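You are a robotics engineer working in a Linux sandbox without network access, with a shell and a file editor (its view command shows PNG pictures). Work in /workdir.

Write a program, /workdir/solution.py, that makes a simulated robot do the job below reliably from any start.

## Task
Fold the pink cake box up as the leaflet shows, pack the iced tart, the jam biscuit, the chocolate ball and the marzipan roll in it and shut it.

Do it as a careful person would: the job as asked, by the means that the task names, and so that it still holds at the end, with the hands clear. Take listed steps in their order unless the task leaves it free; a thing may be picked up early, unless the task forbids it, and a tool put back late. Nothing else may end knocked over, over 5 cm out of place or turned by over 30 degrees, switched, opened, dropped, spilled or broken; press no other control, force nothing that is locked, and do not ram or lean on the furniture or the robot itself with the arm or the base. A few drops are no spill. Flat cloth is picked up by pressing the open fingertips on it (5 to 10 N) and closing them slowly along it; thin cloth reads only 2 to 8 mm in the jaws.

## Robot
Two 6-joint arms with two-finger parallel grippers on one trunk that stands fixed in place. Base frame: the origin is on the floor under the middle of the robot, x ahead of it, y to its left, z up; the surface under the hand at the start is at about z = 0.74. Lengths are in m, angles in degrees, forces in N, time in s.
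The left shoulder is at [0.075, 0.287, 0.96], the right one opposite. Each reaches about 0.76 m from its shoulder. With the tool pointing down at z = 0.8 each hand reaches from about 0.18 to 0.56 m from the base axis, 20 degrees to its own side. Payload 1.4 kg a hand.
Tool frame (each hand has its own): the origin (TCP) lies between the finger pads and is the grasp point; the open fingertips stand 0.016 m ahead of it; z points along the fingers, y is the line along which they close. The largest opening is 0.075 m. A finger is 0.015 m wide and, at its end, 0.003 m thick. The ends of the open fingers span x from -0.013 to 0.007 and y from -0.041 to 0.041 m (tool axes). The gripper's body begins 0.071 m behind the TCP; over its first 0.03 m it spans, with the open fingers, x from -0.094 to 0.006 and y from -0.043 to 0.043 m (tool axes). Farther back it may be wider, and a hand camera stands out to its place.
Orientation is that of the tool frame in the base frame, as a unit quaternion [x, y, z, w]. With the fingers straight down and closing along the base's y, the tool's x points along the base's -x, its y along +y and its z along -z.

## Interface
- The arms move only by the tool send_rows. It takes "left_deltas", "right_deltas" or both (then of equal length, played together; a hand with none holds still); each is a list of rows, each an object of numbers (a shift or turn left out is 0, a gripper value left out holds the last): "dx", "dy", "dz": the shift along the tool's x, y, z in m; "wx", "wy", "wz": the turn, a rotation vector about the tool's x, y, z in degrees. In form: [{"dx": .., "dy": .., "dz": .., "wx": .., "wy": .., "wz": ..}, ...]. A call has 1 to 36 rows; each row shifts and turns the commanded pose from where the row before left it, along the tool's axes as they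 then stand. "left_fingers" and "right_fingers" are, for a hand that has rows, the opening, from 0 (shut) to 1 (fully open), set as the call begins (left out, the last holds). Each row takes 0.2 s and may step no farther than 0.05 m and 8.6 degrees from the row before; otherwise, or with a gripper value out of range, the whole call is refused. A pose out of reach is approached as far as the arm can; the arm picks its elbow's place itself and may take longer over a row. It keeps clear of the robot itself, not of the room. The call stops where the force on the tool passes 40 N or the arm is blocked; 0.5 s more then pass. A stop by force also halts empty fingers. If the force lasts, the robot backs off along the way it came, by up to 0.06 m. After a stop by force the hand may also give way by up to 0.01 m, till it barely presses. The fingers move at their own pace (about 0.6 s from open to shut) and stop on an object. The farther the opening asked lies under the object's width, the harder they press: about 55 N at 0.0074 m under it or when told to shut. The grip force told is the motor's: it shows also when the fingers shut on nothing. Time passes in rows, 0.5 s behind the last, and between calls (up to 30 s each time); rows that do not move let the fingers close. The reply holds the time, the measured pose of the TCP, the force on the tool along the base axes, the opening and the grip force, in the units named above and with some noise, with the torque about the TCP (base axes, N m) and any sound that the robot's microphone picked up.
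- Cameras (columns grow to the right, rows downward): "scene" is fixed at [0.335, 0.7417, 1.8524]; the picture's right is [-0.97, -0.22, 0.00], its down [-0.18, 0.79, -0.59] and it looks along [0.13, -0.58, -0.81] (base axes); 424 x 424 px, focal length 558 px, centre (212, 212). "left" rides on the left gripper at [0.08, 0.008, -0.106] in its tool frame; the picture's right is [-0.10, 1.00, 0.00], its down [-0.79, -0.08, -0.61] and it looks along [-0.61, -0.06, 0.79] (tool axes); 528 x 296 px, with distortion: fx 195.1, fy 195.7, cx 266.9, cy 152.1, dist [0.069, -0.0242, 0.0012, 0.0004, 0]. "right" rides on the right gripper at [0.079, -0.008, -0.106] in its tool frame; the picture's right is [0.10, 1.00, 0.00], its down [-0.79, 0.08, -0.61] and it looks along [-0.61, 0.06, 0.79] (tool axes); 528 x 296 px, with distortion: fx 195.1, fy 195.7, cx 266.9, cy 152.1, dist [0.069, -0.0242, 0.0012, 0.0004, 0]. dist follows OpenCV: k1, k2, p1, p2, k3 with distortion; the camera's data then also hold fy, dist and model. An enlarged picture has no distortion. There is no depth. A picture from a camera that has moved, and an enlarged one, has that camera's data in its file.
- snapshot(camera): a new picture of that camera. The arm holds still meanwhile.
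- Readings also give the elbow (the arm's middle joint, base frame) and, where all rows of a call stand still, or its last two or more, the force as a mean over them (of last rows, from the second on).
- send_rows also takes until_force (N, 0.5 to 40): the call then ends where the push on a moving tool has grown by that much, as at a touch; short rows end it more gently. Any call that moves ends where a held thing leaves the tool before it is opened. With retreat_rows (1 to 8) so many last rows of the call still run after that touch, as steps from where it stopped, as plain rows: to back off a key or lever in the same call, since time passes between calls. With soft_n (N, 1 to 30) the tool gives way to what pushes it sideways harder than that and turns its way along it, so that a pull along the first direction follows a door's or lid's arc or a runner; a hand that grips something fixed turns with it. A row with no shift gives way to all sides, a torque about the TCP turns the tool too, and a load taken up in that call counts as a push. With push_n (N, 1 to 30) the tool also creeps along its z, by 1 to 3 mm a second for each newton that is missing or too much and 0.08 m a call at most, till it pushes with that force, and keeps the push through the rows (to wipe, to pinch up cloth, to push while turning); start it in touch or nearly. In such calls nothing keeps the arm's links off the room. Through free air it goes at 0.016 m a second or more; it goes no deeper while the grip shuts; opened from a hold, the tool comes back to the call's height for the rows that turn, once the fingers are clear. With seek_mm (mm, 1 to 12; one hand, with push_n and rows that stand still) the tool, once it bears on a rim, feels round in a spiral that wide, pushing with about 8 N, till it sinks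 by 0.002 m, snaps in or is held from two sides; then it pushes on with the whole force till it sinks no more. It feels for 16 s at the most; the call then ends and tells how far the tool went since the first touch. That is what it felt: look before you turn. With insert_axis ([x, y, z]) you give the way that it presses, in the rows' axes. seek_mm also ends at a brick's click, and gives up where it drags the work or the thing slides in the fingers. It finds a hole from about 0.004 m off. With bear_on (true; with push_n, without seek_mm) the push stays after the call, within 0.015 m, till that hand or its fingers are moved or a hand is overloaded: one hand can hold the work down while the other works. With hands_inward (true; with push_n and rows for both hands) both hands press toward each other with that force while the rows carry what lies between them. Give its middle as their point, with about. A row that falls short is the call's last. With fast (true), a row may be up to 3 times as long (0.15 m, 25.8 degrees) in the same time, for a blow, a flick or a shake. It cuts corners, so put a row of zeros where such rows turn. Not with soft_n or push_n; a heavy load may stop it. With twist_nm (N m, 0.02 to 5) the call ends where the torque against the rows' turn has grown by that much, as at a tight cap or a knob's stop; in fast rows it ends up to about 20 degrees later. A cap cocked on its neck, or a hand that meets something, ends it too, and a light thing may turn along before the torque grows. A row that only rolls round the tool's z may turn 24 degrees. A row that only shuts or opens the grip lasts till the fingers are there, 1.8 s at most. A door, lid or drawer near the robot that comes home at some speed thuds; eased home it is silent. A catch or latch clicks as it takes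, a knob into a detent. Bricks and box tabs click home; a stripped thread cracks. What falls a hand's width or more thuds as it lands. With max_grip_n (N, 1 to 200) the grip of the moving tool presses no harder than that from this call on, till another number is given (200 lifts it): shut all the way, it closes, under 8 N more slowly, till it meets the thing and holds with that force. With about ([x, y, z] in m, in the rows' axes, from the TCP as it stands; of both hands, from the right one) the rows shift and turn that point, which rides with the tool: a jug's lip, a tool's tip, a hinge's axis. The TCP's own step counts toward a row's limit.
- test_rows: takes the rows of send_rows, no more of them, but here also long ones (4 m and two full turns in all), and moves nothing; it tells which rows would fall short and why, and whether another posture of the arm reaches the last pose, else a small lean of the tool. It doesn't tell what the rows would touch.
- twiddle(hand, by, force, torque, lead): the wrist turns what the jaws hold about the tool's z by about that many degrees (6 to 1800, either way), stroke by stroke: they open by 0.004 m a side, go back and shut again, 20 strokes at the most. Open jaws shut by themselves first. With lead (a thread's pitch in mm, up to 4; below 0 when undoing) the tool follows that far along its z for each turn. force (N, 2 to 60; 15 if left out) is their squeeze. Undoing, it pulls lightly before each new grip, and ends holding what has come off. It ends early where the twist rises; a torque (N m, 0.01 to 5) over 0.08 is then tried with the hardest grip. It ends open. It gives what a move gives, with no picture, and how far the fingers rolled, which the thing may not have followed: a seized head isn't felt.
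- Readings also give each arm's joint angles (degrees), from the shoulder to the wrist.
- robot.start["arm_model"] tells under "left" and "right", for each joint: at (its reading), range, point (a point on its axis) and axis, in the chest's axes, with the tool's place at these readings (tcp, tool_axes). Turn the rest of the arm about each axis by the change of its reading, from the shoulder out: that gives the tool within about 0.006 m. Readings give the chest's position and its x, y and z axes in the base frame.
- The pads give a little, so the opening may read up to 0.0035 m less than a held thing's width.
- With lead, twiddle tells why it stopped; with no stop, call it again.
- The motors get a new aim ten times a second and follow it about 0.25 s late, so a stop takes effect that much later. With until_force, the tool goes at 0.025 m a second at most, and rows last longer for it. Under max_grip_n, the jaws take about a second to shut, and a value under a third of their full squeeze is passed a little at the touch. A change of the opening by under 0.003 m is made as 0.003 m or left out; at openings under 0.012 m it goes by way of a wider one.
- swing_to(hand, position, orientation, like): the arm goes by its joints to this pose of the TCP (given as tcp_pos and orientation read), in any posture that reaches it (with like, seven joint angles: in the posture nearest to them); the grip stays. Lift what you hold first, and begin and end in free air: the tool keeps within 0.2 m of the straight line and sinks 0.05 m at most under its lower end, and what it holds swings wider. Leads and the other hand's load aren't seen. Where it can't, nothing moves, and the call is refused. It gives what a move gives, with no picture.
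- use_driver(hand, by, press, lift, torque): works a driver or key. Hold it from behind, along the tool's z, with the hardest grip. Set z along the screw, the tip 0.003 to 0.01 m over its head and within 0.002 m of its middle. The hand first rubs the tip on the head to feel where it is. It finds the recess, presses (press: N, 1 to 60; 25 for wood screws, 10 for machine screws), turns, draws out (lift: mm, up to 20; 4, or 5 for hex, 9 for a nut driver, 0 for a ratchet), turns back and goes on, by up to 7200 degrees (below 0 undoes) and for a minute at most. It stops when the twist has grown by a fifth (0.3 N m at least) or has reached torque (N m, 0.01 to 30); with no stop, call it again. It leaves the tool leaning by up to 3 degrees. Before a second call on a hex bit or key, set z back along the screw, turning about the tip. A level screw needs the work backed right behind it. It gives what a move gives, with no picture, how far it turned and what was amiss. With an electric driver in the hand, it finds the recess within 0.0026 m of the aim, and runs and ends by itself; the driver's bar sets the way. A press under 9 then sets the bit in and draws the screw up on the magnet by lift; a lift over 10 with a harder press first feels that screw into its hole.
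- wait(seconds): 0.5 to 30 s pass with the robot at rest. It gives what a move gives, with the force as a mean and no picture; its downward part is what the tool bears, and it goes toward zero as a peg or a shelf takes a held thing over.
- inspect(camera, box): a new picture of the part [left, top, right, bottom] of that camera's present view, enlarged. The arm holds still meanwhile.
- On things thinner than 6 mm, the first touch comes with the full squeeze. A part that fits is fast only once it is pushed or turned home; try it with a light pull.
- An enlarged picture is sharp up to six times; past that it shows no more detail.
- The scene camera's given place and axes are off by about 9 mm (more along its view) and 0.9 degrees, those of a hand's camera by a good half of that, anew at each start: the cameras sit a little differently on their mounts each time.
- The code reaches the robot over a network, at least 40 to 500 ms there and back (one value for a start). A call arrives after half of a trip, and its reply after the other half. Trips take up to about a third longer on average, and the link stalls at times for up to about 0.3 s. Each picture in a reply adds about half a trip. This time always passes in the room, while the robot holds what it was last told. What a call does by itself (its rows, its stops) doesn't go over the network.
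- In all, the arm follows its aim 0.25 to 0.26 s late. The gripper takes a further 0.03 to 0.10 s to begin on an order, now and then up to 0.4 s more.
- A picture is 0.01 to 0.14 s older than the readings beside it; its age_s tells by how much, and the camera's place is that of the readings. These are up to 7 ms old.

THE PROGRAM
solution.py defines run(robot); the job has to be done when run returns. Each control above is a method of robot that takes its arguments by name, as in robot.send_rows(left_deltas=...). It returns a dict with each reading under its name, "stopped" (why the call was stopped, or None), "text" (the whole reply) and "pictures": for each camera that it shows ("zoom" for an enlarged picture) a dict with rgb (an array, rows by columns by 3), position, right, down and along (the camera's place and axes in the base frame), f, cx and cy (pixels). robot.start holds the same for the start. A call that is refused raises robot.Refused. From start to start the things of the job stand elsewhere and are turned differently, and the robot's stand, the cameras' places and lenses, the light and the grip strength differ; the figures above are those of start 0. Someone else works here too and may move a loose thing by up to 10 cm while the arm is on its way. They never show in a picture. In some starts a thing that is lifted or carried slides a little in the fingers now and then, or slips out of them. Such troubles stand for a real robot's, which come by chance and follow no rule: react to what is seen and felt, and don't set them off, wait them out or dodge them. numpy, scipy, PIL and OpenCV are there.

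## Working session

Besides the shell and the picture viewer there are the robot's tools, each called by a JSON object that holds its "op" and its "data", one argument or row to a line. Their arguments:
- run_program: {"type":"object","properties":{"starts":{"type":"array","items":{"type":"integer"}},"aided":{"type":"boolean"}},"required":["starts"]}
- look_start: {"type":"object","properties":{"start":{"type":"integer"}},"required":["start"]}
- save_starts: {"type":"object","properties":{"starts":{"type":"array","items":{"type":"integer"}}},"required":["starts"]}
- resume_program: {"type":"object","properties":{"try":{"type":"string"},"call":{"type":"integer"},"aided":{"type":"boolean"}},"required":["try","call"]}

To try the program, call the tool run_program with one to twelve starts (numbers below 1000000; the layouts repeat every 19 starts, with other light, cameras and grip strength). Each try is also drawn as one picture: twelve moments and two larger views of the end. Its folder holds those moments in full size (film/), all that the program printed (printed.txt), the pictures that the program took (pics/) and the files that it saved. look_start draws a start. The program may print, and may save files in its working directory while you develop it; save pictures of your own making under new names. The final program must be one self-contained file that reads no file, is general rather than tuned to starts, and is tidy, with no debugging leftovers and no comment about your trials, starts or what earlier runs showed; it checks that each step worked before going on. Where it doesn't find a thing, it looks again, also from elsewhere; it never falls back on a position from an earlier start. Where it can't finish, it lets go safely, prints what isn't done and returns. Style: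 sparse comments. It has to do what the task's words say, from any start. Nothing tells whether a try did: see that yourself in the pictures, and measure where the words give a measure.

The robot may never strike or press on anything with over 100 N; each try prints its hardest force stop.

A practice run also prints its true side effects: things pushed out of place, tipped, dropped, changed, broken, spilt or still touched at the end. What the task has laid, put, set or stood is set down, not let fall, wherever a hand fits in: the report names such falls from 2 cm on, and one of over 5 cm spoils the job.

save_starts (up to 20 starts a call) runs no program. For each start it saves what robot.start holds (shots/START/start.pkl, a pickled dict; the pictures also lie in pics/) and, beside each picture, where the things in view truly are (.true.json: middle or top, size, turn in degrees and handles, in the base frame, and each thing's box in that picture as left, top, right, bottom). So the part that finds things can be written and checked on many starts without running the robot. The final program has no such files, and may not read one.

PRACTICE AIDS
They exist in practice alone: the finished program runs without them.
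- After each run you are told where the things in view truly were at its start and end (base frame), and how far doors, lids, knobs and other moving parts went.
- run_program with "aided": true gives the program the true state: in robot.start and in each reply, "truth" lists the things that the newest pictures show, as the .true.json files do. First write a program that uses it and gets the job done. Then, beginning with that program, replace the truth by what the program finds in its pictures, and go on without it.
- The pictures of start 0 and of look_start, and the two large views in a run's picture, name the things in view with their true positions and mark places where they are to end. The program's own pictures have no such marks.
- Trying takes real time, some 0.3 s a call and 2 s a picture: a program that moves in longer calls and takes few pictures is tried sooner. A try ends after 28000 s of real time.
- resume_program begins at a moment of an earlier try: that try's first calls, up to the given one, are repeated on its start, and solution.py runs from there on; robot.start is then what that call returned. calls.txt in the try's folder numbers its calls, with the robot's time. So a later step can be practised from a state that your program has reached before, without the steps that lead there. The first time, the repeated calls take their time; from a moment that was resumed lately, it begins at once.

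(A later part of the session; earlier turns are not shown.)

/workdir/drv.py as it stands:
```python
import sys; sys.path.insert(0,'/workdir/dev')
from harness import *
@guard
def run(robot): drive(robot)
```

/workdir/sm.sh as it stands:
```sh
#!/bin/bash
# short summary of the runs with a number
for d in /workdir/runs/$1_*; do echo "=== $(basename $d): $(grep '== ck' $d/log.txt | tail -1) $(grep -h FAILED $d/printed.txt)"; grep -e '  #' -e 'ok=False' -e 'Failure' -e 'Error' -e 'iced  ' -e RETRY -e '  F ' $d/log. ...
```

{"op": "run_program", "data": {
  "starts": [20013,21015,22017,23019,24021,25023]
}}

```text
start 20013: the program ran to its end; ended at 969 s after 536 calls; force stops 1, the hardest at 40 N; side effects: none; picture: runs/090_start20013/film.png
truly, at the start (base frame, m): pink cake box middle [0.306, 0.212, 0.741], turned -71.0 degrees; iced tart middle [0.419, -0.12, 0.756], turned -98.0 degrees; pink cake box inside top [0.309, 0.214, 0.742], turned -71.0 degrees; jam biscuit middle [0.405, -0.215, 0.756], turned -98.0 degrees; chocolate ball middle [0.3, -0.103, 0.759], turned -98.0 degrees; marzipan roll middle [0.286, -0.198, 0.756], turned -92.0 degrees; pink cake box right outer wall middle [0.344, 0.102, 0.741], turned to -0.0 degrees (shut 90.0, open 0.0); pink cake box right wall top middle [0.353, 0.075, 0.741], turned to 0.0 degrees (shut 90.0, open 0.0); pink cake box right front ear middle [0.265, 0.077, 0.741], turned to -0.0 degrees (shut 90.0, open 0.0); pink cake box right inner wall middle [0.362, 0.049, 0.741], turned to 0.0 degrees (shut 90.0, open 0.0); pink cake box front wall middle [0.226, 0.185, 0.741], turned to 0.0 degrees (shut 90.0, open 0.0); pink cake box right back ear middle [0.421, 0.132, 0.741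], turned to 0.0 degrees (shut 90.0, open 0.0); cake sheet middle [0.352, -0.159, 0.744], turned -98.0 degrees; pink cake box back wall middle [0.386, 0.24, 0.741], turned to -0.0 degrees (shut 90.0, open 0.0); pink cake box right lid wing middle [0.5, 0.172, 0.741], turned to 0.0 degrees (shut 90.0, open 0.0); pink cake box left outer wall middle [0.267, 0.323, 0.741], turned to -0.0 degrees (shut 90.0, open 0.0)
truly, at the end (base frame, m): cake sheet middle [0.353, -0.159, 0.744], turned -98.0 degrees; pink cake box left wall top middle [0.401, 0.218, 0.793], turned to 89.3 degrees (shut 90.0, open 0.0); pink cake box left outer wall middle [0.4, 0.22, 0.767], turned to 89.5 degrees (shut 90.0, open 0.0); pink cake box left lid wing middle [0.402, 0.212, 0.772], turned to 88.8 degrees (shut 90.0, open 0.0); pink cake box lid middle [0.439, 0.137, 0.791], turned to 90.6 degrees (shut 90.0, open 0.0); pink cake box front wall middle [0.386, 0.112, 0.767], turned to 89.0 degrees (shut 90.0, open 0.0); pink cake box tuck flap middle [0.388, 0.113, 0.766], turned to 89.0 degrees (shut 90.0, open 0.0); pink cake box right wall top middle [0.478, 0.057, 0.793], turned to 87.0 degrees (shut 90.0, open 0.0)
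truly, parts that move: pink cake box right outer wall turns from 90 (shut) to 0 (open) degrees: -0 at the start, -0 to 90.5 on the way, 89.5 at the end; pink cake box right wall top turns from 90 (shut) to 0 (open) degrees: 0 at the start, -0.4 to 89 on the way, 87 at the end; pink cake box right front ear turns from 90 (shut) to 0 (open) degrees: -0 at the start, -6.8 to 139.2 on the way, 89.5 at the end; pink cake box right inner wall turns from 90 (shut) to 0 (open) degrees: 0 at the start, -0.3 to 107 on the way, 92.2 at the end; pink cake box front wall turns from 90 (shut) to 0 (open) degrees: 0 at the start, 0 to 144 on the way, 89 at the end; pink cake box right back ear turns from 90 (shut) to 0 (open) degrees: 0 at the start, -12.4 to 148 on the way, 89.5 at the end; pink cake box back wall turns from 90 (shut) to 0 (open) degrees: -0 at the start, -0.2 to 143.7 on the way, 91.5 at the end; pink cake box right lid wing turns from 90 (shut) to 0 (open) degrees: 0 at the start, 0 to 154.1 on the way, 90.5 at the end

start 21015: the program ran to its end; ended at 1035 s after 490 calls; force stops 0; side effects: none; picture: runs/090_start21015/film.png
truly, at the start (base frame, m): pink cake box middle [0.386, 0.184, 0.741], turned -56.0 degrees; iced tart middle [0.561, -0.219, 0.756], turned 177.0 degrees; pink cake box inside top [0.389, 0.186, 0.742], turned -56.0 degrees; jam biscuit middle [0.465, -0.213, 0.756], turned 177.0 degrees; chocolate ball middle [0.568, -0.099, 0.759], turned 177.0 degrees; marzipan roll middle [0.472, -0.093, 0.756], turned -177.0 degrees; pink cake box front wall middle [0.316, 0.138, 0.741], turned to 0.0 degrees (shut 90.0, open 0.0); pink cake box back wall middle [0.456, 0.231, 0.741], turned to -0.0 degrees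 (shut 90.0, open 0.0); pink cake box left outer wall middle [0.321, 0.282, 0.741], turned to -0.0 degrees (shut 90.0, open 0.0); pink cake box right outer wall middle [0.451, 0.087, 0.741], turned to -0.0 degrees (shut 90.0, open 0.0); pink cake box left front ear middle [0.254, 0.233, 0.741], turned to -0.0 degrees (shut 90.0, open 0.0); pink cake box right front ear middle [0.38, 0.043, 0.741], turned to -0.0 degrees (shut 90.0, open 0.0); pink cake box left wall top middle [0.306, 0.305, 0.741], turned to 0.0 degrees (shut 90.0, open 0.0); pink cake box right wall top middle [0.466, 0.063, 0.741], turned to 0.0 degrees (shut 90.0, open 0.0); pink cake box left back ear middle [0.392, 0.325, 0.741], turned to 0.0 degrees (shut 90.0, open 0.0); pink cake box right back ear middle [0.518, 0.135, 0.741], turned to 0.0 degrees (shut 90.0, open 0.0)
truly, at the end (base frame, m): pink cake box left wall top middle [0.387, 0.215, 0.793], turned to 89.7 degrees (shut 90.0, open 0.0); pink cake box left outer wall middle [0.386, 0.217, 0.767], turned to 89.5 degrees (shut 90.0, open 0.0); pink cake box left lid wing middle [0.388, 0.209, 0.772], turned to 88.8 degrees (shut 90.0, open 0.0); cake sheet middle [0.517, -0.156, 0.744], turned 177.0 degrees; pink cake box lid middle [0.428, 0.136, 0.791], turned to 90.6 degrees (shut 90.0, open 0.0); pink cake box tuck flap middle [0.379, 0.111, 0.766], turned to 93.0 degrees (shut 90.0, open 0.0); pink cake box front wall middle [0.376, 0.109, 0.767], turned to 89.1 degrees (shut 90.0, open 0.0); pink cake box right wall top middle [0.469, 0.058, 0.793], turned to 88.8 degrees (shut 90.0, open 0.0); pink cake box right outer wall middle [0.47, 0.056, 0.767], turned to 89.5 degrees (shut 90.0, open 0.0); pink cake box right lid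 wing middle [0.464, 0.063, 0.772], turned to 91.8 degrees (shut 90.0, open 0.0); pink cake box right inner wall middle [0.467, 0.06, 0.768], turned to 90.4 degrees (shut 90.0, open 0.0)
truly, parts that move: pink cake box front wall turns from 90 (shut) to 0 (open) degrees: 0 at the start, 0 to 145.3 on the way, 89.1 at the end; pink cake box back wall turns from 90 (shut) to 0 (open) degrees: -0 at the start, -0.1 to 143.9 on the way, 91.5 at the end; pink cake box left outer wall turns from 90 (shut) to 0 (open) degrees: -0 at the start, -0 to 90.5 on the way, 89.5 at the end; pink cake box right outer wall turns from 90 (shut) to 0 (open) degrees: -0 at the start, -0.1 to 90.5 on the way, 89.5 at the end; pink cake box left front ear turns from 90 (shut) to 0 (open) degrees: -0 at the start, -9.3 to 147.6 on the way, 89.5 at the end; pink cake box right front ear turns from 90 (shut) to 0 (open) degrees: -0 at the start, -9.3 to 141.9 on the way, 89.5 at the end; pink cake box left wall top turns from 90 (shut) to 0 (open) degrees: 0 at the start, 0 to 101.2 on the way, 89.7 at the end; pink cake box right wall top turns from 90 (shut) to 0 (open) degrees: 0 at the start, -0.4 to 102.1 on the way, 88.8 at the end

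start 22017: the program ran to its end; ended at 1008 s after 505 calls; force stops 0; side effects: none; picture: runs/090_start22017/film.png
truly, at the start (base frame, m): pink cake box middle [0.35, 0.167, 0.741], turned -110.0 degrees; iced tart middle [0.341, -0.169, 0.756], turned -36.0 degrees; pink cake box inside top [0.354, 0.166, 0.742], turned -110.0 degrees; jam biscuit middle [0.419, -0.226, 0.756], turned -36.0 degrees; chocolate ball middle [0.271, -0.266, 0.759], turned -36.0 degrees; marzipan roll middle [0.348, -0.323, 0.756], turned -30.0 degrees; pink cake box right wall top middle [0.302, 0.03, 0.741], turned to 0.0 degrees (shut 90.0, open 0.0); pink cake box right outer wall middle [0.311, 0.057, 0.741], turned to -0.0 degrees (shut 90.0, open 0.0); pink cake box right inner wall middle [0.292, 0.004, 0.741], turned to 0.0 degrees (shut 90.0, open 0.0); pink cake box right front ear middle [0.234, 0.087, 0.741], turned to -0.0 degrees (shut 90.0, open 0.0); pink cake box right back ear middle [0.39, 0.032, 0.741], turned to 0.0 degrees (shut 90.0, open 0.0); cake sheet middle [0.345, -0.246, 0.744], turned -36.0 degrees; pink cake box front wall middle [0.271, 0.195, 0.741], turned to 0.0 degrees (shut 90.0, open 0.0); pink cake box back wall middle [0.43, 0.139, 0.741], turned to -0.0 degrees (shut 90.0, open 0.0); pink cake box right lid wing middle [0.477, 0.014, 0.741], turned to 0.0 degrees (shut 90.0, open 0.0); pink cake box lid middle [0.509, 0.111, 0.741], turned to -0.0 degrees (shut 90.0, open 0.0)
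truly, at the end (base frame, m): cake sheet middle [0.345, -0.246, 0.744], turned -36.0 degrees; pink cake box left wall top middle [0.378, 0.217, 0.793], turned to 86.2 degrees (shut 90.0, open 0.0); pink cake box left outer wall middle [0.377, 0.219, 0.767], turned to 89.5 degrees (shut 90.0, open 0.0); pink cake box lid middle [0.414, 0.136, 0.791], turned to 90.7 degrees (shut 90.0, open 0.0); pink cake box back wall middle [0.467, 0.159, 0.767], turned to 91.5 degrees (shut 90.0, open 0.0); pink cake box tuck flap middle [0.364, 0.114, 0.766], turned to 95.0 degrees (shut 90.0, open 0.0); pink cake box front wall middle [0.36, 0.112, 0.767], turned to 89.1 degrees (shut 90.0, open 0.0); pink cake box right wall top middle [0.45, 0.055, 0.793], turned to 88.0 degrees (shut 90.0, open 0.0); pink cake box right outer wall middle [0.451, 0.053, 0.767], turned to 89.5 degrees (shut 90.0, open 0.0); pink cake box right lid wing middle [0.446, 0.06, 0.771], turned to 88.9 degrees (shut 90.0, open 0.0); pink cake box right inner wall middle [0.449, 0.058, 0.768], turned to 91.2 degrees (shut 90.0, open 0.0)
truly, parts that move: pink cake box right wall top turns from 90 (shut) to 0 (open) degrees: 0 at the start, -0.3 to 97.2 on the way, 88 at the end; pink cake box right outer wall turns from 90 (shut) to 0 (open) degrees: -0 at the start, -0 to 90.5 on the way, 89.5 at the end; pink cake box right inner wall turns from 90 (shut) to 0 (open) degrees: 0 at the start, -0.2 to 105.6 on the way, 91.2 at the end; pink cake box right front ear turns from 90 (shut) to 0 (open) degrees: -0 at the start, -8.5 to 142.5 on the way, 89.5 at the end; pink cake box right back ear turns from 90 (shut) to 0 (open) degrees: 0 at the start, -10.1 to 152.9 on the way, 89.5 at the end; pink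 cake box front wall turns from 90 (shut) to 0 (open) degrees: 0 at the start, 0 to 144.8 on the way, 89.1 at the end; pink cake box back wall turns from 90 (shut) to 0 (open) degrees: -0 at the start, -0.1 to 142.5 on the way, 91.5 at the end; pink cake box right lid wing turns from 90 (shut) to 0 (open) degrees: 0 at the start, 0 to 147.7 on the way, 88.9 at the end

start 23019: the program ran to its end; ended at 1032 s after 562 calls; force stops 3, the hardest at 40 N; side effects: none; picture: runs/090_start23019/film.png
truly, at the start (base frame, m): pink cake box middle [0.304, 0.107, 0.741], turned -93.0 degrees; iced tart middle [0.414, -0.267, 0.756], turned 144.0 degrees; pink cake box inside top [0.308, 0.107, 0.742], turned -93.0 degrees; jam biscuit middle [0.336, -0.211, 0.756], turned 144.0 degrees; chocolate ball middle [0.484, -0.17, 0.759], turned 144.0 degrees; marzipan roll middle [0.406, -0.114, 0.756], turned 150.0 degrees; pink cake box right outer wall middle [0.298, -0.009, 0.741], turned to -0.0 degrees (shut 90.0, open 0.0); pink cake box right front ear middle [0.216, -0.002, 0.741], turned to -0.0 degrees (shut 90.0, open 0.0); pink cake box right wall top middle [0.297, -0.038, 0.741], turned to 0.0 degrees (shut 90.0, open 0.0); pink cake box front wall middle [0.22, 0.112, 0.741], turned to 0.0 degrees (shut 90.0, open 0.0); pink cake box right inner wall middle [0.296, -0.066, 0.741], turned to 0.0 degrees (shut 90.0, open 0.0); pink cake box right back ear middle [0.381, -0.01, 0.741], turned to 0.0 degrees (shut 90.0, open 0.0); pink cake box back wall middle [0.388, 0.103, 0.741], turned to -0.0 degrees (shut 90.0, open 0.0); cake sheet middle [0.41, -0.191, 0.744], turned 144.0 degrees; pink cake box left front ear middle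 [0.227, 0.225, 0.741], turned to -0.0 degrees (shut 90.0, open 0.0); pink cake box left outer wall middle [0.31, 0.224, 0.741], turned to -0.0 degrees (shut 90.0, open 0.0)
truly, at the end (base frame, m): cake sheet middle [0.41, -0.191, 0.744], turned 144.0 degrees; pink cake box left wall top middle [0.375, 0.238, 0.793], turned to 89.8 degrees (shut 90.0, open 0.0); pink cake box left outer wall middle [0.374, 0.24, 0.767], turned to 89.5 degrees (shut 90.0, open 0.0); pink cake box left lid wing middle [0.377, 0.232, 0.772], turned to 88.8 degrees (shut 90.0, open 0.0); pink cake box lid middle [0.42, 0.161, 0.791], turned to 90.6 degrees (shut 90.0, open 0.0); pink cake box tuck flap middle [0.372, 0.133, 0.766], turned to 91.2 degrees (shut 90.0, open 0.0); pink cake box front wall middle [0.369, 0.131, 0.767], turned to 89.0 degrees (shut 90.0, open 0.0)
truly, parts that move: pink cake box right outer wall turns from 90 (shut) to 0 (open) degrees: -0 at the start, -0.1 to 90.5 on the way, 89.5 at the end; pink cake box right front ear turns from 90 (shut) to 0 (open) degrees: -0 at the start, -8.8 to 142 on the way, 89.5 at the end; pink cake box right wall top turns from 90 (shut) to 0 (open) degrees: 0 at the start, -0.5 to 103.3 on the way, 88.2 at the end; pink cake box front wall turns from 90 (shut) to 0 (open) degrees: 0 at the start, 0 to 145 on the way, 89 at the end; pink cake box right inner wall turns from 90 (shut) to 0 (open) degrees: 0 at the start, -0.4 to 107.7 on the way, 91 at the end; pink cake box right back ear turns from 90 (shut) to 0 (open) degrees: 0 at the start, -13.1 to 147.2 on the way, 89.5 at the end; pink cake box back wall turns from 90 (shut) to 0 (open) degrees: -0 at the start, -0.3 to 144 on the way, 91.5 at the end; pink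 cake box left front ear turns from 90 (shut) to 0 (open) degrees: -0 at the start, -8.8 to 149.5 on the way, 89.5 at the end
Once more, as the left hand does not get to the box.

start 24021: the program ran to its end; ended at 1004 s after 496 calls; force stops 0; side effects: none; picture: runs/090_start24021/film.png
truly, at the start (base frame, m): pink cake box middle [0.488, 0.182, 0.741], turned -62.0 degrees; iced tart middle [0.53, -0.366, 0.756], turned 103.0 degrees; pink cake box inside top [0.492, 0.184, 0.742], turned -62.0 degrees; jam biscuit middle [0.509, -0.273, 0.756], turned 103.0 degrees; chocolate ball middle [0.647, -0.34, 0.759], turned 103.0 degrees; marzipan roll middle [0.626, -0.246, 0.756], turned 109.0 degrees; pink cake box front wall middle [0.414, 0.142, 0.741], turned to 0.0 degrees (shut 90.0, open 0.0); pink cake box right front ear middle [0.47, 0.042, 0.741], turned to -0.0 degrees (shut 90.0, open 0.0); pink cake box left front ear middle [0.361, 0.243, 0.741], turned to -0.0 degrees (shut 90.0, open 0.0); pink cake box right outer wall middle [0.544, 0.079, 0.741], turned to -0.0 degrees (shut 90.0, open 0.0); pink cake box right wall top middle [0.557, 0.054, 0.741], turned to 0.0 degrees (shut 90.0, open 0.0); pink cake box left outer wall middle [0.433, 0.285, 0.741], turned to -0.0 degrees (shut 90.0, open 0.0); pink cake box right inner wall middle [0.571, 0.029, 0.741], turned to 0.0 degrees (shut 90.0, open 0.0); pink cake box left wall top middle [0.419, 0.31, 0.741], turned to 0.0 degrees (shut 90.0, open 0.0); pink cake box left inner wall middle [0.406, 0.334, 0.741], turned to 0.0 degrees (shut 90.0, open 0.0); pink cake box back wall middle [0.563, 0.222, 0.741], turned to -0.0 degrees (shut 90.0, open 0.0)
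truly, at the end (base frame, m): pink cake box left wall top middle [0.352, 0.217, 0.793], turned to 89.3 degrees (shut 90.0, open 0.0); pink cake box left outer wall middle [0.351, 0.219, 0.767], turned to 89.5 degrees (shut 90.0, open 0.0); cake sheet middle [0.579, -0.307, 0.744], turned 103.0 degrees; pink cake box lid middle [0.396, 0.14, 0.791], turned to 90.8 degrees (shut 90.0, open 0.0); pink cake box back wall middle [0.446, 0.169, 0.767], turned to 91.5 degrees (shut 90.0, open 0.0); pink cake box tuck flap middle [0.349, 0.113, 0.766], turned to 96.3 degrees (shut 90.0, open 0.0); pink cake box front wall middle [0.345, 0.111, 0.767], turned to 89.2 degrees (shut 90.0, open 0.0); pink cake box right wall top middle [0.44, 0.063, 0.793], turned to 87.6 degrees (shut 90.0, open 0.0); pink cake box right outer wall middle [0.441, 0.061, 0.767], turned to 89.5 degrees (shut 90.0, open 0.0); pink cake box right lid wing middle [0.436, 0.067, 0.771], turned to 88.9 degrees (shut 90.0, open 0.0); pink cake box right inner wall middle [0.439, 0.065, 0.768], turned to 91.5 degrees (shut 90.0, open 0.0)
truly, parts that move: pink cake box front wall turns from 90 (shut) to 0 (open) degrees: 0 at the start, 0 to 145.4 on the way, 89.2 at the end; pink cake box right front ear turns from 90 (shut) to 0 (open) degrees: -0 at the start, -9.7 to 141.2 on the way, 89.5 at the end; pink cake box left front ear turns from 90 (shut) to 0 (open) degrees: -0 at the start, -9.7 to 149 on the way, 89.5 at the end; pink cake box right outer wall turns from 90 (shut) to 0 (open) degrees: -0 at the start, -0.1 to 90.4 on the way, 89.5 at the end; pink cake box right wall top turns from 90 (shut) to 0 (open) degrees: 0 at the start, -0.2 to 102.4 on the way, 87.6 at the end; pink cake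 box left outer wall turns from 90 (shut) to 0 (open) degrees: -0 at the start, -0.1 to 90.5 on the way, 89.5 at the end; pink cake box right inner wall turns from 90 (shut) to 0 (open) degrees: 0 at the start, -0.2 to 107 on the way, 91.5 at the end; pink cake box left wall top turns from 90 (shut) to 0 (open) degrees: 0 at the start, 0 to 103.5 on the way, 89.3 at the end

start 25023: the program ran to its end; ended at 596 s after 325 calls; force stops 3, the hardest at 40 N; side effects: none; picture: runs/090_start25023/film.png
truly, at the start (base frame, m): pink cake box middle [0.407, 0.15, 0.741], turned -84.0 degrees; iced tart middle [0.486, -0.153, 0.756], turned -41.0 degrees; pink cake box inside top [0.411, 0.15, 0.742], turned -84.0 degrees; jam biscuit middle [0.558, -0.216, 0.756], turned -41.0 degrees; chocolate ball middle [0.407, -0.244, 0.759], turned -41.0 degrees; marzipan roll middle [0.48, -0.307, 0.756], turned -35.0 degrees; cake sheet middle [0.483, -0.23, 0.744], turned -41.0 degrees; pink cake box front wall middle [0.323, 0.141, 0.741], turned to 0.0 degrees (shut 90.0, open 0.0); pink cake box right front ear middle [0.337, 0.028, 0.741], turned to -0.0 degrees (shut 90.0, open 0.0); pink cake box right inner wall middle [0.426, -0.022, 0.741], turned to 0.0 degrees (shut 90.0, open 0.0); pink cake box right wall top middle [0.423, 0.005, 0.741], turned to 0.0 degrees (shut 90.0, open 0.0); pink cake box left front ear middle [0.312, 0.254, 0.741], turned to -0.0 degrees (shut 90.0, open 0.0); pink cake box right outer wall middle [0.42, 0.034, 0.741], turned to -0.0 degrees (shut 90.0, open 0.0); pink cake box left outer wall middle [0.394, 0.266, 0.741], turned to -0.0 degrees (shut 90.0, open 0.0); pink cake box left wall top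 middle [0.391, 0.294, 0.741], turned to 0.0 degrees (shut 90.0, open 0.0); pink cake box back wall middle [0.491, 0.159, 0.741], turned to -0.0 degrees (shut 90.0, open 0.0)
truly, at the end (base frame, m): pink cake box middle [0.397, 0.224, 0.741], turned -84.0 degrees; iced tart middle [0.486, -0.153, 0.756], turned -41.0 degrees; pink cake box inside top [0.401, 0.225, 0.742], turned -84.0 degrees; jam biscuit middle [0.558, -0.216, 0.756], turned -41.0 degrees; chocolate ball middle [0.407, -0.244, 0.759], turned -41.0 degrees; marzipan roll middle [0.48, -0.307, 0.756], turned -35.0 degrees; pink cake box left inner wall middle [0.379, 0.396, 0.742], turned to -0.0 degrees (shut 90.0, open 0.0); pink cake box left lid wing middle [0.483, 0.332, 0.842], turned to 34.9 degrees (shut 90.0, open 0.0); pink cake box left front ear middle [0.352, 0.311, 0.768], turned to 84.9 degrees (shut 90.0, open 0.0); pink cake box left wall top middle [0.382, 0.369, 0.741], turned to 0.0 degrees (shut 90.0, open 0.0); pink cake box left outer wall middle [0.385, 0.341, 0.741], turned to 0.4 degrees (shut 90.0, open 0.0); pink cake box left back ear middle [0.422, 0.319, 0.767], turned to 82.6 degrees (shut 90.0, open 0.0); cake sheet middle [0.483, -0.23, 0.744], turned -41.0 degrees; pink cake box front wall middle [0.336, 0.218, 0.767], turned to 83.8 degrees (shut 90.0, open 0.0); pink cake box lid middle [0.499, 0.235, 0.832], turned to -44.1 degrees (shut 90.0, open 0.0); pink cake box back wall middle [0.457, 0.231, 0.767], turned to 87.2 degrees (shut 90.0, open 0.0)
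truly, parts that move: pink cake box front wall turns from 90 (shut) to 0 (open) degrees: 0 at the start, 0 to 144.6 on the way, 83.8 at the end; pink cake box right front ear turns from 90 (shut) to 0 (open) degrees: -0 at the start, -8 to 138.7 on the way, 89.5 at the end; pink cake box right inner wall turns from 90 (shut) to 0 (open) degrees: 0 at the start, 0 to 107.4 on the way, 100.4 at the end; pink cake box right wall top turns from 90 (shut) to 0 (open) degrees: 0 at the start, -0.1 to 83.5 on the way, 78.7 at the end; pink cake box left front ear turns from 90 (shut) to 0 (open) degrees: -0 at the start, -8 to 146.3 on the way, 84.9 at the end; pink cake box right outer wall turns from 90 (shut) to 0 (open) degrees: -0 at the start, -0.2 to 90.5 on the way, 89.5 at the end; pink cake box left outer wall turns from 90 (shut) to 0 (open) degrees: -0 at the start, -0 to 1.3 on the way, 0.4 at the end; pink cake box left wall top turns from 90 (shut) to 0 (open) degrees: 0 at the start, 0 to 0.1 on the way, 0 at the end
Once more, as the right tabs do not click.
Once more, as the right hand does not get to the box.
Once more, as the right hand does not get to the box.
Giving up, as the right hand does not get to the box. Not done: the left side wall, packing the cakes, shutting the lid
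```

```bash
cd /workdir && cp solution.py bak/solution_090.py && ls runs/090_start25023 && grep -n -i -e stop -e click runs/090_start25023/calls.txt | head -20; sed -n 205,260p runs/090_start25023/calls.txt | cut -c1-200
```

```text
calls.txt
film
film.png
pics
printed.txt
solution.py
205 372.6 s send_rows
206 372.6 s snapshot
207 374.3 s send_rows
208 374.4 s snapshot
209 377.0 s send_rows
210 382.2 s send_rows
211 384.9 s send_rows
212 389.1 s send_rows
213 391.7 s wait
214 393.2 s send_rows
215 393.3 s snapshot
216 395.4 s send_rows
217 399.2 s send_rows
218 402.6 s send_rows
219 409.1 s wait
220 411.3 s send_rows
221 411.3 s snapshot
222 413.2 s send_rows
223 417.4 s send_rows
224 417.4 s snapshot
225 419.0 s send_rows
226 420.3 s send_rows
227 421.3 s send_rows
228 424.3 s send_rows
229 428.0 s send_rows
230 431.4 s send_rows
231 431.4 s snapshot
232 433.5 s send_rows
233 435.7 s send_rows
234 437.2 s send_rows
235 439.1 s send_rows
236 440.1 s send_rows
237 441.3 s send_rows
238 442.5 s send_rows
239 445.3 s send_rows
240 446.6 s send_rows
241 448.0 s send_rows
242 449.0 s send_rows
243 450.1 s send_rows
244 454.3 s send_rows
245 455.4 s send_rows
246 457.0 s send_rows
247 458.4 s send_rows
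248 459.6 s send_rows
249 463.7 s send_rows
250 464.6 s send_rows
251 466.6 s send_rows
252 468.0 s send_rows
253 469.1 s send_rows
254 473.5 s send_rows
255 474.4 s send_rows
256 476.0 s send_rows
257 477.3 s send_rows
258 478.5 s send_rows
259 482.5 s send_rows
260 483.6 s send_rows
```

View /workdir/runs/090_start25023/film.png

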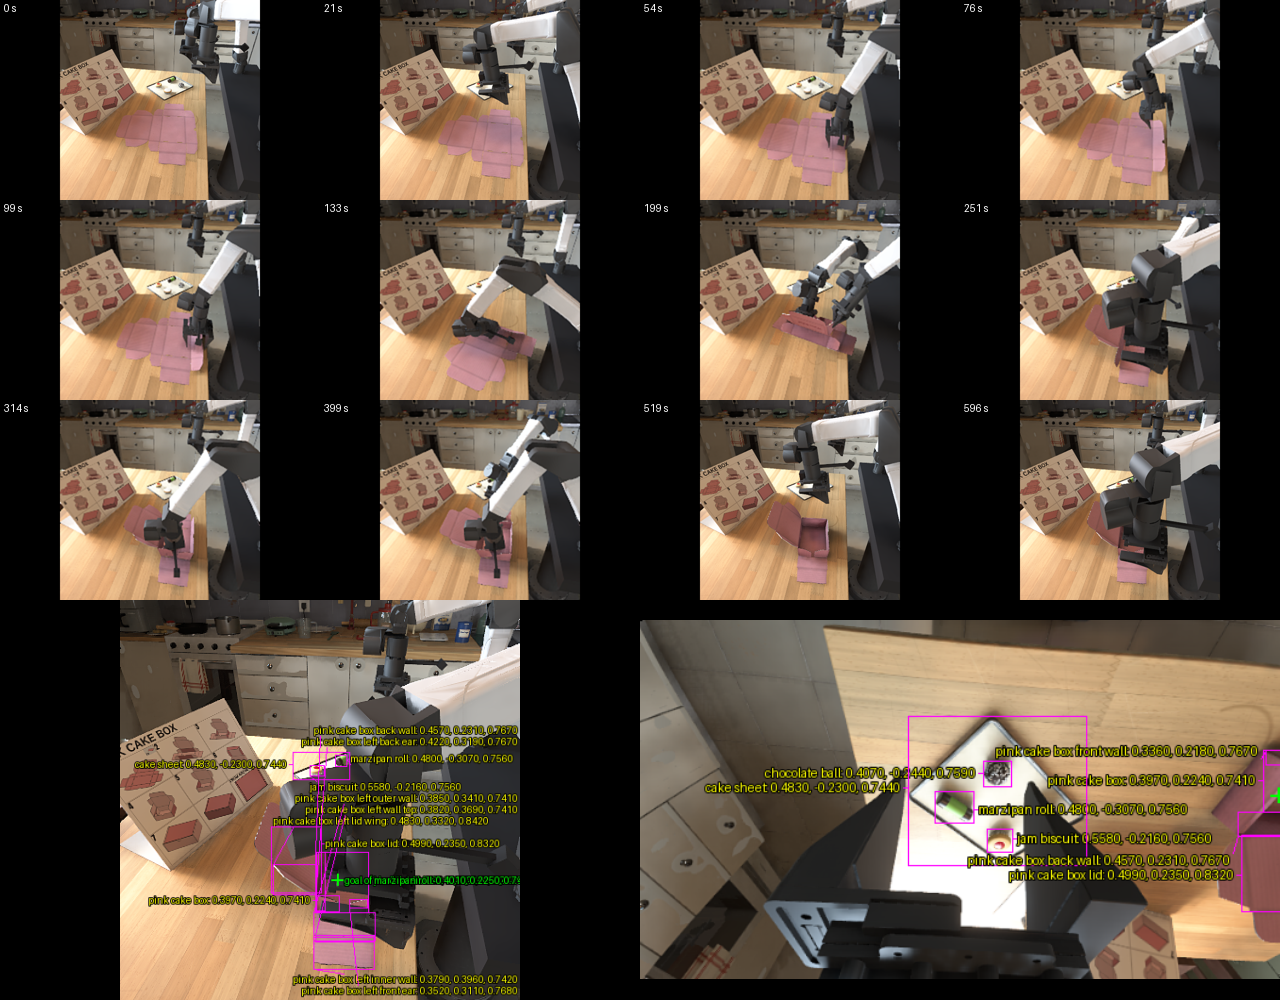

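```bash
cd /workdir && cp drv.py solution.py
```

```text
(no output)
```

{"op": "run_program", "data": {
  "starts": [25023,23019,4007],
  "aided": true
}}

```text
start 25023: the program ran to its end; ended at 785 s after 493 calls; force stops 0; side effects: none; picture: runs/091_start25023/film.png
truly, at the start (base frame, m): pink cake box middle [0.407, 0.15, 0.741], turned -84.0 degrees; iced tart middle [0.486, -0.153, 0.756], turned -41.0 degrees; pink cake box inside top [0.411, 0.15, 0.742], turned -84.0 degrees; jam biscuit middle [0.558, -0.216, 0.756], turned -41.0 degrees; chocolate ball middle [0.407, -0.244, 0.759], turned -41.0 degrees; marzipan roll middle [0.48, -0.307, 0.756], turned -35.0 degrees; cake sheet middle [0.483, -0.23, 0.744], turned -41.0 degrees; pink cake box front wall middle [0.323, 0.141, 0.741], turned to 0.0 degrees (shut 90.0, open 0.0); pink cake box right front ear middle [0.337, 0.028, 0.741], turned to -0.0 degrees (shut 90.0, open 0.0); pink cake box right inner wall middle [0.426, -0.022, 0.741], turned to 0.0 degrees (shut 90.0, open 0.0); pink cake box right wall top middle [0.423, 0.005, 0.741], turned to 0.0 degrees (shut 90.0, open 0.0); pink cake box left front ear middle [0.312, 0.254, 0.741], turned to -0.0 degrees (shut 90.0, open 0.0); pink cake box right outer wall middle [0.42, 0.034, 0.741], turned to -0.0 degrees (shut 90.0, open 0.0); pink cake box left outer wall middle [0.394, 0.266, 0.741], turned to -0.0 degrees (shut 90.0, open 0.0); pink cake box left wall top middle [0.391, 0.294, 0.741], turned to 0.0 degrees (shut 90.0, open 0.0); pink cake box back wall middle [0.491, 0.159, 0.741], turned to -0.0 degrees (shut 90.0, open 0.0)
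truly, at the end (base frame, m): pink cake box middle [0.342, 0.136, 0.741], turned -53.0 degrees; iced tart middle [0.384, 0.123, 0.754], turned -32.0 degrees; pink cake box inside top [0.345, 0.138, 0.742], turned -53.0 degrees; jam biscuit middle [0.312, 0.145, 0.754], turned -3.0 degrees; chocolate ball middle [0.341, 0.191, 0.757], turned 46.0 degrees; marzipan roll middle [0.344, 0.091, 0.754], turned 37.0 degrees; pink cake box left lid wing middle [0.357, 0.271, 0.843], turned to 37.3 degrees (shut 90.0, open 0.0); pink cake box tuck flap middle [0.468, 0.232, 0.889], turned to 0.2 degrees (shut 90.0, open 0.0); cake sheet middle [0.483, -0.23, 0.744], turned -41.0 degrees; pink cake box left wall top middle [0.288, 0.207, 0.793], turned to 89.9 degrees (shut 90.0, open 0.0); pink cake box left back ear middle [0.315, 0.227, 0.766], turned to 89.5 degrees (shut 90.0, open 0.0); pink cake box lid middle [0.422, 0.197, 0.833], turned to -44.9 degrees (shut 90.0, open 0.0); pink cake box left outer wall middle [0.287, 0.208, 0.767], turned to 89.5 degrees (shut 90.0, open 0.0); pink cake box back wall middle [0.389, 0.172, 0.767], turned to 89.1 degrees (shut 90.0, open 0.0); pink cake box right front ear middle [0.369, 0.045, 0.766], turned to 89.5 degrees (shut 90.0, open 0.0); pink cake box right lid wing middle [0.485, 0.117, 0.835], turned to 0.1 degrees (shut 90.0, open 0.0)
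truly, parts that move: pink cake box front wall turns from 90 (shut) to 0 (open) degrees: 0 at the start, 0 to 144.2 on the way, 89.1 at the end; pink cake box right front ear turns from 90 (shut) to 0 (open) degrees: -0 at the start, -7.2 to 145.7 on the way, 89.5 at the end; pink cake box right inner wall turns from 90 (shut) to 0 (open) degrees: 0 at the start, 0 to 105.5 on the way, 89.3 at the end; pink cake box right wall top turns from 90 (shut) to 0 (open) degrees: 0 at the start, 0 to 100.2 on the way, 90.7 at the end; pink cake box left front ear turns from 90 (shut) to 0 (open) degrees: -0 at the start, -7.2 to 151 on the way, 89.5 at the end; pink cake box right outer wall turns from 90 (shut) to 0 (open) degrees: -0 at the start, -0 to 90.4 on the way, 89.5 at the end; pink cake box left outer wall turns from 90 (shut) to 0 (open) degrees: -0 at the start, -0.9 to 90.5 on the way, 89.5 at the end; pink cake box left wall top turns from 90 (shut) to 0 (open) degrees: 0 at the start, -0.1 to 103.2 on the way, 89.9 at the end
Once more, as the box does not look as it should.
Once more, as the box does not look as it should.
FAILED in shut

start 23019: the program ran to its end; ended at 929 s after 589 calls; force stops 1, the hardest at 40 N; side effects: none; picture: runs/091_start23019/film.png
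truly, at the start (base frame, m): pink cake box middle [0.304, 0.107, 0.741], turned -93.0 degrees; iced tart middle [0.414, -0.267, 0.756], turned 144.0 degrees; pink cake box inside top [0.308, 0.107, 0.742], turned -93.0 degrees; jam biscuit middle [0.336, -0.211, 0.756], turned 144.0 degrees; chocolate ball middle [0.484, -0.17, 0.759], turned 144.0 degrees; marzipan roll middle [0.406, -0.114, 0.756], turned 150.0 degrees; pink cake box right outer wall middle [0.298, -0.009, 0.741], turned to -0.0 degrees (shut 90.0, open 0.0); pink cake box right front ear middle [0.216, -0.002, 0.741], turned to -0.0 degrees (shut 90.0, open 0.0); pink cake box right wall top middle [0.297, -0.038, 0.741], turned to 0.0 degrees (shut 90.0, open 0.0); pink cake box front wall middle [0.22, 0.112, 0.741], turned to 0.0 degrees (shut 90.0, open 0.0); pink cake box right inner wall middle [0.296, -0.066, 0.741], turned to 0.0 degrees (shut 90.0, open 0.0); pink cake box right back ear middle [0.381, -0.01, 0.741], turned to 0.0 degrees (shut 90.0, open 0.0); pink cake box back wall middle [0.388, 0.103, 0.741], turned to -0.0 degrees (shut 90.0, open 0.0); cake sheet middle [0.41, -0.191, 0.744], turned 144.0 degrees; pink cake box left front ear middle [0.227, 0.225, 0.741], turned to -0.0 degrees (shut 90.0, open 0.0); pink cake box left outer wall middle [0.31, 0.224, 0.741], turned to -0.0 degrees (shut 90.0, open 0.0)
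truly, at the end (base frame, m): cake sheet middle [0.41, -0.191, 0.744], turned 144.0 degrees; pink cake box left wall top middle [0.381, 0.237, 0.793], turned to 90.3 degrees (shut 90.0, open 0.0); pink cake box left outer wall middle [0.38, 0.239, 0.767], turned to 89.5 degrees (shut 90.0, open 0.0); pink cake box left lid wing middle [0.382, 0.231, 0.772], turned to 88.8 degrees (shut 90.0, open 0.0); pink cake box lid middle [0.424, 0.159, 0.791], turned to 90.6 degrees (shut 90.0, open 0.0); pink cake box tuck flap middle [0.376, 0.132, 0.766], turned to 93.0 degrees (shut 90.0, open 0.0); pink cake box front wall middle [0.373, 0.131, 0.767], turned to 89.1 degrees (shut 90.0, open 0.0)
truly, parts that move: pink cake box right outer wall turns from 90 (shut) to 0 (open) degrees: -0 at the start, -0.2 to 90.5 on the way, 89.5 at the end; pink cake box right front ear turns from 90 (shut) to 0 (open) degrees: -0 at the start, -8.4 to 148 on the way, 89.5 at the end; pink cake box right wall top turns from 90 (shut) to 0 (open) degrees: 0 at the start, 0 to 103.2 on the way, 88.6 at the end; pink cake box front wall turns from 90 (shut) to 0 (open) degrees: 0 at the start, 0 to 144.8 on the way, 89.1 at the end; pink cake box right inner wall turns from 90 (shut) to 0 (open) degrees: 0 at the start, -0.1 to 103.3 on the way, 90.6 at the end; pink cake box right back ear turns from 90 (shut) to 0 (open) degrees: 0 at the start, -6.9 to 146.3 on the way, 89.5 at the end; pink cake box back wall turns from 90 (shut) to 0 (open) degrees: -0 at the start, -0.2 to 140.9 on the way, 91.5 at the end; pink cake box left front ear turns from 90 (shut) to 0 (open) degrees: -0 at the start, -8.4 to 150.8 on the way, 89.5 at the end

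start 4007: the program ran to its end; ended at 1171 s after 582 calls; force stops 1, the hardest at 40 N; side effects: none; picture: runs/091_start4007/film.png
truly, at the start (base frame, m): pink cake box middle [0.336, 0.229, 0.741], turned -94.0 degrees; iced tart middle [0.392, -0.104, 0.756], turned -33.0 degrees; pink cake box inside top [0.34, 0.228, 0.742], turned -94.0 degrees; jam biscuit middle [0.472, -0.156, 0.756], turned -33.0 degrees; chocolate ball middle [0.327, -0.205, 0.759], turned -33.0 degrees; marzipan roll middle [0.408, -0.257, 0.756], turned -27.0 degrees; cake sheet middle [0.4, -0.181, 0.744], turned -33.0 degrees; pink cake box right outer wall middle [0.327, 0.112, 0.741], turned to -0.0 degrees (shut 90.0, open 0.0); pink cake box right wall top middle [0.325, 0.084, 0.741], turned to 0.0 degrees (shut 90.0, open 0.0); pink cake box right front ear middle [0.245, 0.121, 0.741], turned to -0.0 degrees (shut 90.0, open 0.0); pink cake box right inner wall middle [0.323, 0.056, 0.741], turned to 0.0 degrees (shut 90.0, open 0.0); pink cake box right back ear middle [0.41, 0.109, 0.741], turned to 0.0 degrees (shut 90.0, open 0.0); pink cake box front wall middle [0.252, 0.235, 0.741], turned to 0.0 degrees (shut 90.0, open 0.0); pink cake box back wall middle [0.421, 0.222, 0.741], turned to -0.0 degrees (shut 90.0, open 0.0); pink cake box right lid wing middle [0.498, 0.114, 0.741], turned to 0.0 degrees (shut 90.0, open 0.0); pink cake box left outer wall middle [0.345, 0.345, 0.741], turned to -0.0 degrees (shut 90.0, open 0.0)
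truly, at the end (base frame, m): cake sheet middle [0.4, -0.181, 0.744], turned -33.0 degrees; pink cake box left wall top middle [0.396, 0.222, 0.793], turned to 90.7 degrees (shut 90.0, open 0.0); pink cake box left outer wall middle [0.395, 0.224, 0.767], turned to 89.5 degrees (shut 90.0, open 0.0); pink cake box left lid wing middle [0.397, 0.216, 0.772], turned to 88.8 degrees (shut 90.0, open 0.0); pink cake box lid middle [0.433, 0.142, 0.791], turned to 90.6 degrees (shut 90.0, open 0.0); pink cake box tuck flap middle [0.383, 0.119, 0.766], turned to 93.8 degrees (shut 90.0, open 0.0); pink cake box front wall middle [0.379, 0.117, 0.767], turned to 89.1 degrees (shut 90.0, open 0.0); pink cake box right wall top middle [0.47, 0.061, 0.793], turned to 89.4 degrees (shut 90.0, open 0.0)
truly, parts that move: pink cake box right outer wall turns from 90 (shut) to 0 (open) degrees: -0 at the start, -0 to 90.5 on the way, 89.5 at the end; pink cake box right wall top turns from 90 (shut) to 0 (open) degrees: 0 at the start, -0.1 to 100.4 on the way, 89.4 at the end; pink cake box right front ear turns from 90 (shut) to 0 (open) degrees: -0 at the start, -11.3 to 142.6 on the way, 89.5 at the end; pink cake box right inner wall turns from 90 (shut) to 0 (open) degrees: 0 at the start, 0 to 106.1 on the way, 89.8 at the end; pink cake box right back ear turns from 90 (shut) to 0 (open) degrees: 0 at the start, -5.7 to 147.9 on the way, 89.5 at the end; pink cake box front wall turns from 90 (shut) to 0 (open) degrees: 0 at the start, 0 to 146.3 on the way, 89.1 at the end; pink cake box back wall turns from 90 (shut) to 0 (open) degrees: -0 at the start, -0.2 to 140.4 on the way, 91.5 at the end; pink cake box right lid wing turns from 90 (shut) to 0 (open) degrees: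 0 at the start, 0 to 146.9 on the way, 88.8 at the end
```

```bash
cd /workdir && ./sm.sh 091 200 12; tail -32 runs/091_start25023/log.txt | cut -c1-220; ./ls.sh 091_start25023 '/ck fold_left_ears/,/ck fold_right_side/' 2>&1 | head -5; cat ls.sh lf.sh
```

```text
=== 091_start23019: == ck shut call 583 t 914.9 
  # 147 ['stopped in row 1 (right hand): the force on the tool passed its limit at 40 N (the readings are from after the stop); the commanded pose is now the measured one'] 'stopped in row 1 (right ha
  # 333 ['stopped in row 3 (left hand): the held thing left the tool; the commanded pose is now the measured one'] 'stopped in row 3 (left hand): the held thing left the tool;
   iced  [ 27.8 -34.1  13. ] t0 jam b [-21.1  24.8  13. ] t0 choco [26.2 41.9 16. ] t0 marzi [-23.4 -41.6  13. ] t0
 tuck=93(95) | [424 159  29]  [432 142  27]
=== 091_start25023: == ck pack call 455 t 703.0 FAILED in shut
  # 325 ['stopped in row 3 (left hand): the held thing left the tool; the commanded pose is now the measured one'] 'stopped in row 3 (left hand): the held thing left the tool;
   iced  [ 25.7 -35.7  13. ] t0 jam b [-18.5  25.2  13. ] t0 choco [32.3 44.5 16. ] t0 marzi [-25.5 -37.1  13. ] t0
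  look#459 l ok=False shift 0 n284 sp0.000 bare0.62 su4 0.6s
RETRY 459 Failure('the box does not look as it should') ['shut', 'crease_lid', 'clamp_lid', 'hover', 'peer', 'confirm']
  look#473 l ok=False shift 0 n293 sp0.000 bare0.61 su7 0.7s
RETRY 473 Failure('the box does not look as it should') ['shut', 'crease_lid', 'clamp_lid', 'hover', 'peer', 'confirm']
  look#487 l ok=False shift 0 n288 sp0.000 bare0.60 su11 0.7s
RETRY 487 Failure('the box does not look as it should') ['shut', 'crease_lid', 'clamp_lid', 'hover', 'peer', 'confirm']
core.Failure: the box does not look as it should
=== 091_start4007: == ck shut call 576 t 1155.0 
  # 25 ['stopped in row 1 (left hand): the force on the tool passed its limit at 40 N (the readings are from after the stop); the commanded pose is now the measured one'] 'stopped in row 1 (left hand)
  # 266 ['stopped in row 4 (right hand): the held thing left the tool; the commanded pose is now the measured one'] 'stopped in row 4 (right hand): the held thing left the tool
  # 311 ['stopped in row 3 (left hand): the held thing left the tool; the commanded pose is now the measured one'] 'stopped in row 3 (left hand): the held thing left the tool;
  # 401 ['stopped in row 7 (right hand): the held thing left the tool; the commanded pose is now the measured one'] 'stopped in row 7 (right hand): the held thing left the tool
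   iced  [ 25.1 -35.4  13. ] t0 jam b [-22.6  22.9  13. ] t0 choco [23.2 43.2 16. ] t0 marzi [-23.4 -40.4  13. ] t0
 tuck=94(95) | [433 142  25]  [423 132  23]
431 664s marzipan roll plan [ 12.  20.  57. 129.] | lid=-45(-44) lw=37(43) | [342 137  38]  [337 140  39]
433 669s saw 0.64 [-3.  -7.5  0. ] 46.5 | lid=-45(-44) lw=37(43) | [342 137  38]  [337 140  39]
435 670s saw 0.63 [-2.3 -0.8  0. ] 46.5 | lid=-45(-44) lw=37(43) | [342 137  38]  [337 141  39]
437 675s touch -5.7 | lid=-45(-44) lw=37(43) | [342 137  38]  [337 141  39]
438 677s before [-0.9  5.1 -3.5] | lid=-45(-44) lw=37(43) | [342 137  38]  [337 141  39]
439 681s offset -1.4 3.3 -3.3 | lid=-45(-44) lw=37(43) | [342 137  38]  [337 141  39]
440 681s grip [-0.1  0.   3.6] r [-168.8 -433.7    7.3] f [-0.   0.3  0.3] w20 | lid=-45(-44) lw=37(43) | [342 137  38]  [337 141  39]
450 694s down r [-25.4 -42.1   2.1] f [-0.1  0.3 -0.5] w20 |  | [342 137  38]  [336 140  39]
454 698s saw 0.68 [-3.7  5.2  0. ] 128.5 | lid=-45(-44) | [342 136  37]  [336 140  39]
   iced  [ 25.7 -35.7  13. ] t0 jam b [-18.5  25.2  13. ] t0 choco [32.3 44.5 16. ] t0 marzi [-25.5 -37.1  13. ] t0
== ck pack call 455 t 703.0
  look#457 l ok=True shift 5 n156 sp0.034 bare0.11 su1 0.7s
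  look#459 l ok=False shift 0 n284 sp0.000 bare0.62 su4 0.6s
RETRY 459 Failure('the box does not look as it should') ['shut', 'crease_lid', 'clamp_lid', 'hover', 'peer', 'confirm']
468 725s found l [ 39.8  30.9 206.7] f [-0.  0.  0.] w75 | lid=-45(-45) lw=37(40) | [342 136  37]  [339 140  38]
  look#471 l ok=True shift 3 n143 sp0.033 bare0.09 su1 0.7s
  look#473 l ok=False shift 0 n293 sp0.000 bare0.61 su7 0.7s
RETRY 473 Failure('the box does not look as it should') ['shut', 'crease_lid', 'clamp_lid', 'hover', 'peer', 'confirm']
482 756s found l [ 37.1  31.9 210.3] f [-0.  0.  0.] w75 | lid=-45(-44) lw=37(40) | [342 136  37]  [343 140  38]
  look#485 l ok=True shift 3 n154 sp0.037 bare0.10 su1 0.7s
  look#487 l ok=False shift 0 n288 sp0.000 bare0.60 su11 0.7s
RETRY 487 Failure('the box does not look as it should') ['shut', 'crease_lid', 'clamp_lid', 'hover', 'peer', 'confirm']
ption occurred:

Traceback (most recent call last):
  File "/workdir/dev/harness.py", line 102, in drive
    try: attempt(g,logged,flaps)
         ~~~~~~~^^^^^^^^^^^^^^^^
  File "/workdir/dev/core.py", line 1939, in attempt
    raise Failure(failure)
core.Failure: the box does not look as it should

sed: -e expression #1, char 0: no previous regular expression
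#!/bin/bash
# log from a pattern on, only the side flaps' angles
sed -n "/${2:-.}/,\$p" /workdir/runs/$1/log.txt | sed -E 's/(front|back|lid|lw|rw|[lr][fb]e)=[-0-9]*\([-0-9]*\) //g' | grep -v -e '^  File' -e '^    [a-z~^]' -e Traceback | tr -s ' ' | cut -c1-${3:-150}
#!/bin/bash
# log of a run from a pattern on, without the walls' angles
sed -n "/${2:-.}/,\$p" /workdir/runs/$1/log.txt | sed -E 's/(front|[lr][fb]e|[lr][oti])=[-0-9]*\([-0-9]*\) //g' | grep -v -e '^  File' -e '^    [a-z~^]' -e Traceback | tr -s ' ' | cut -c1-${3:-170}
```

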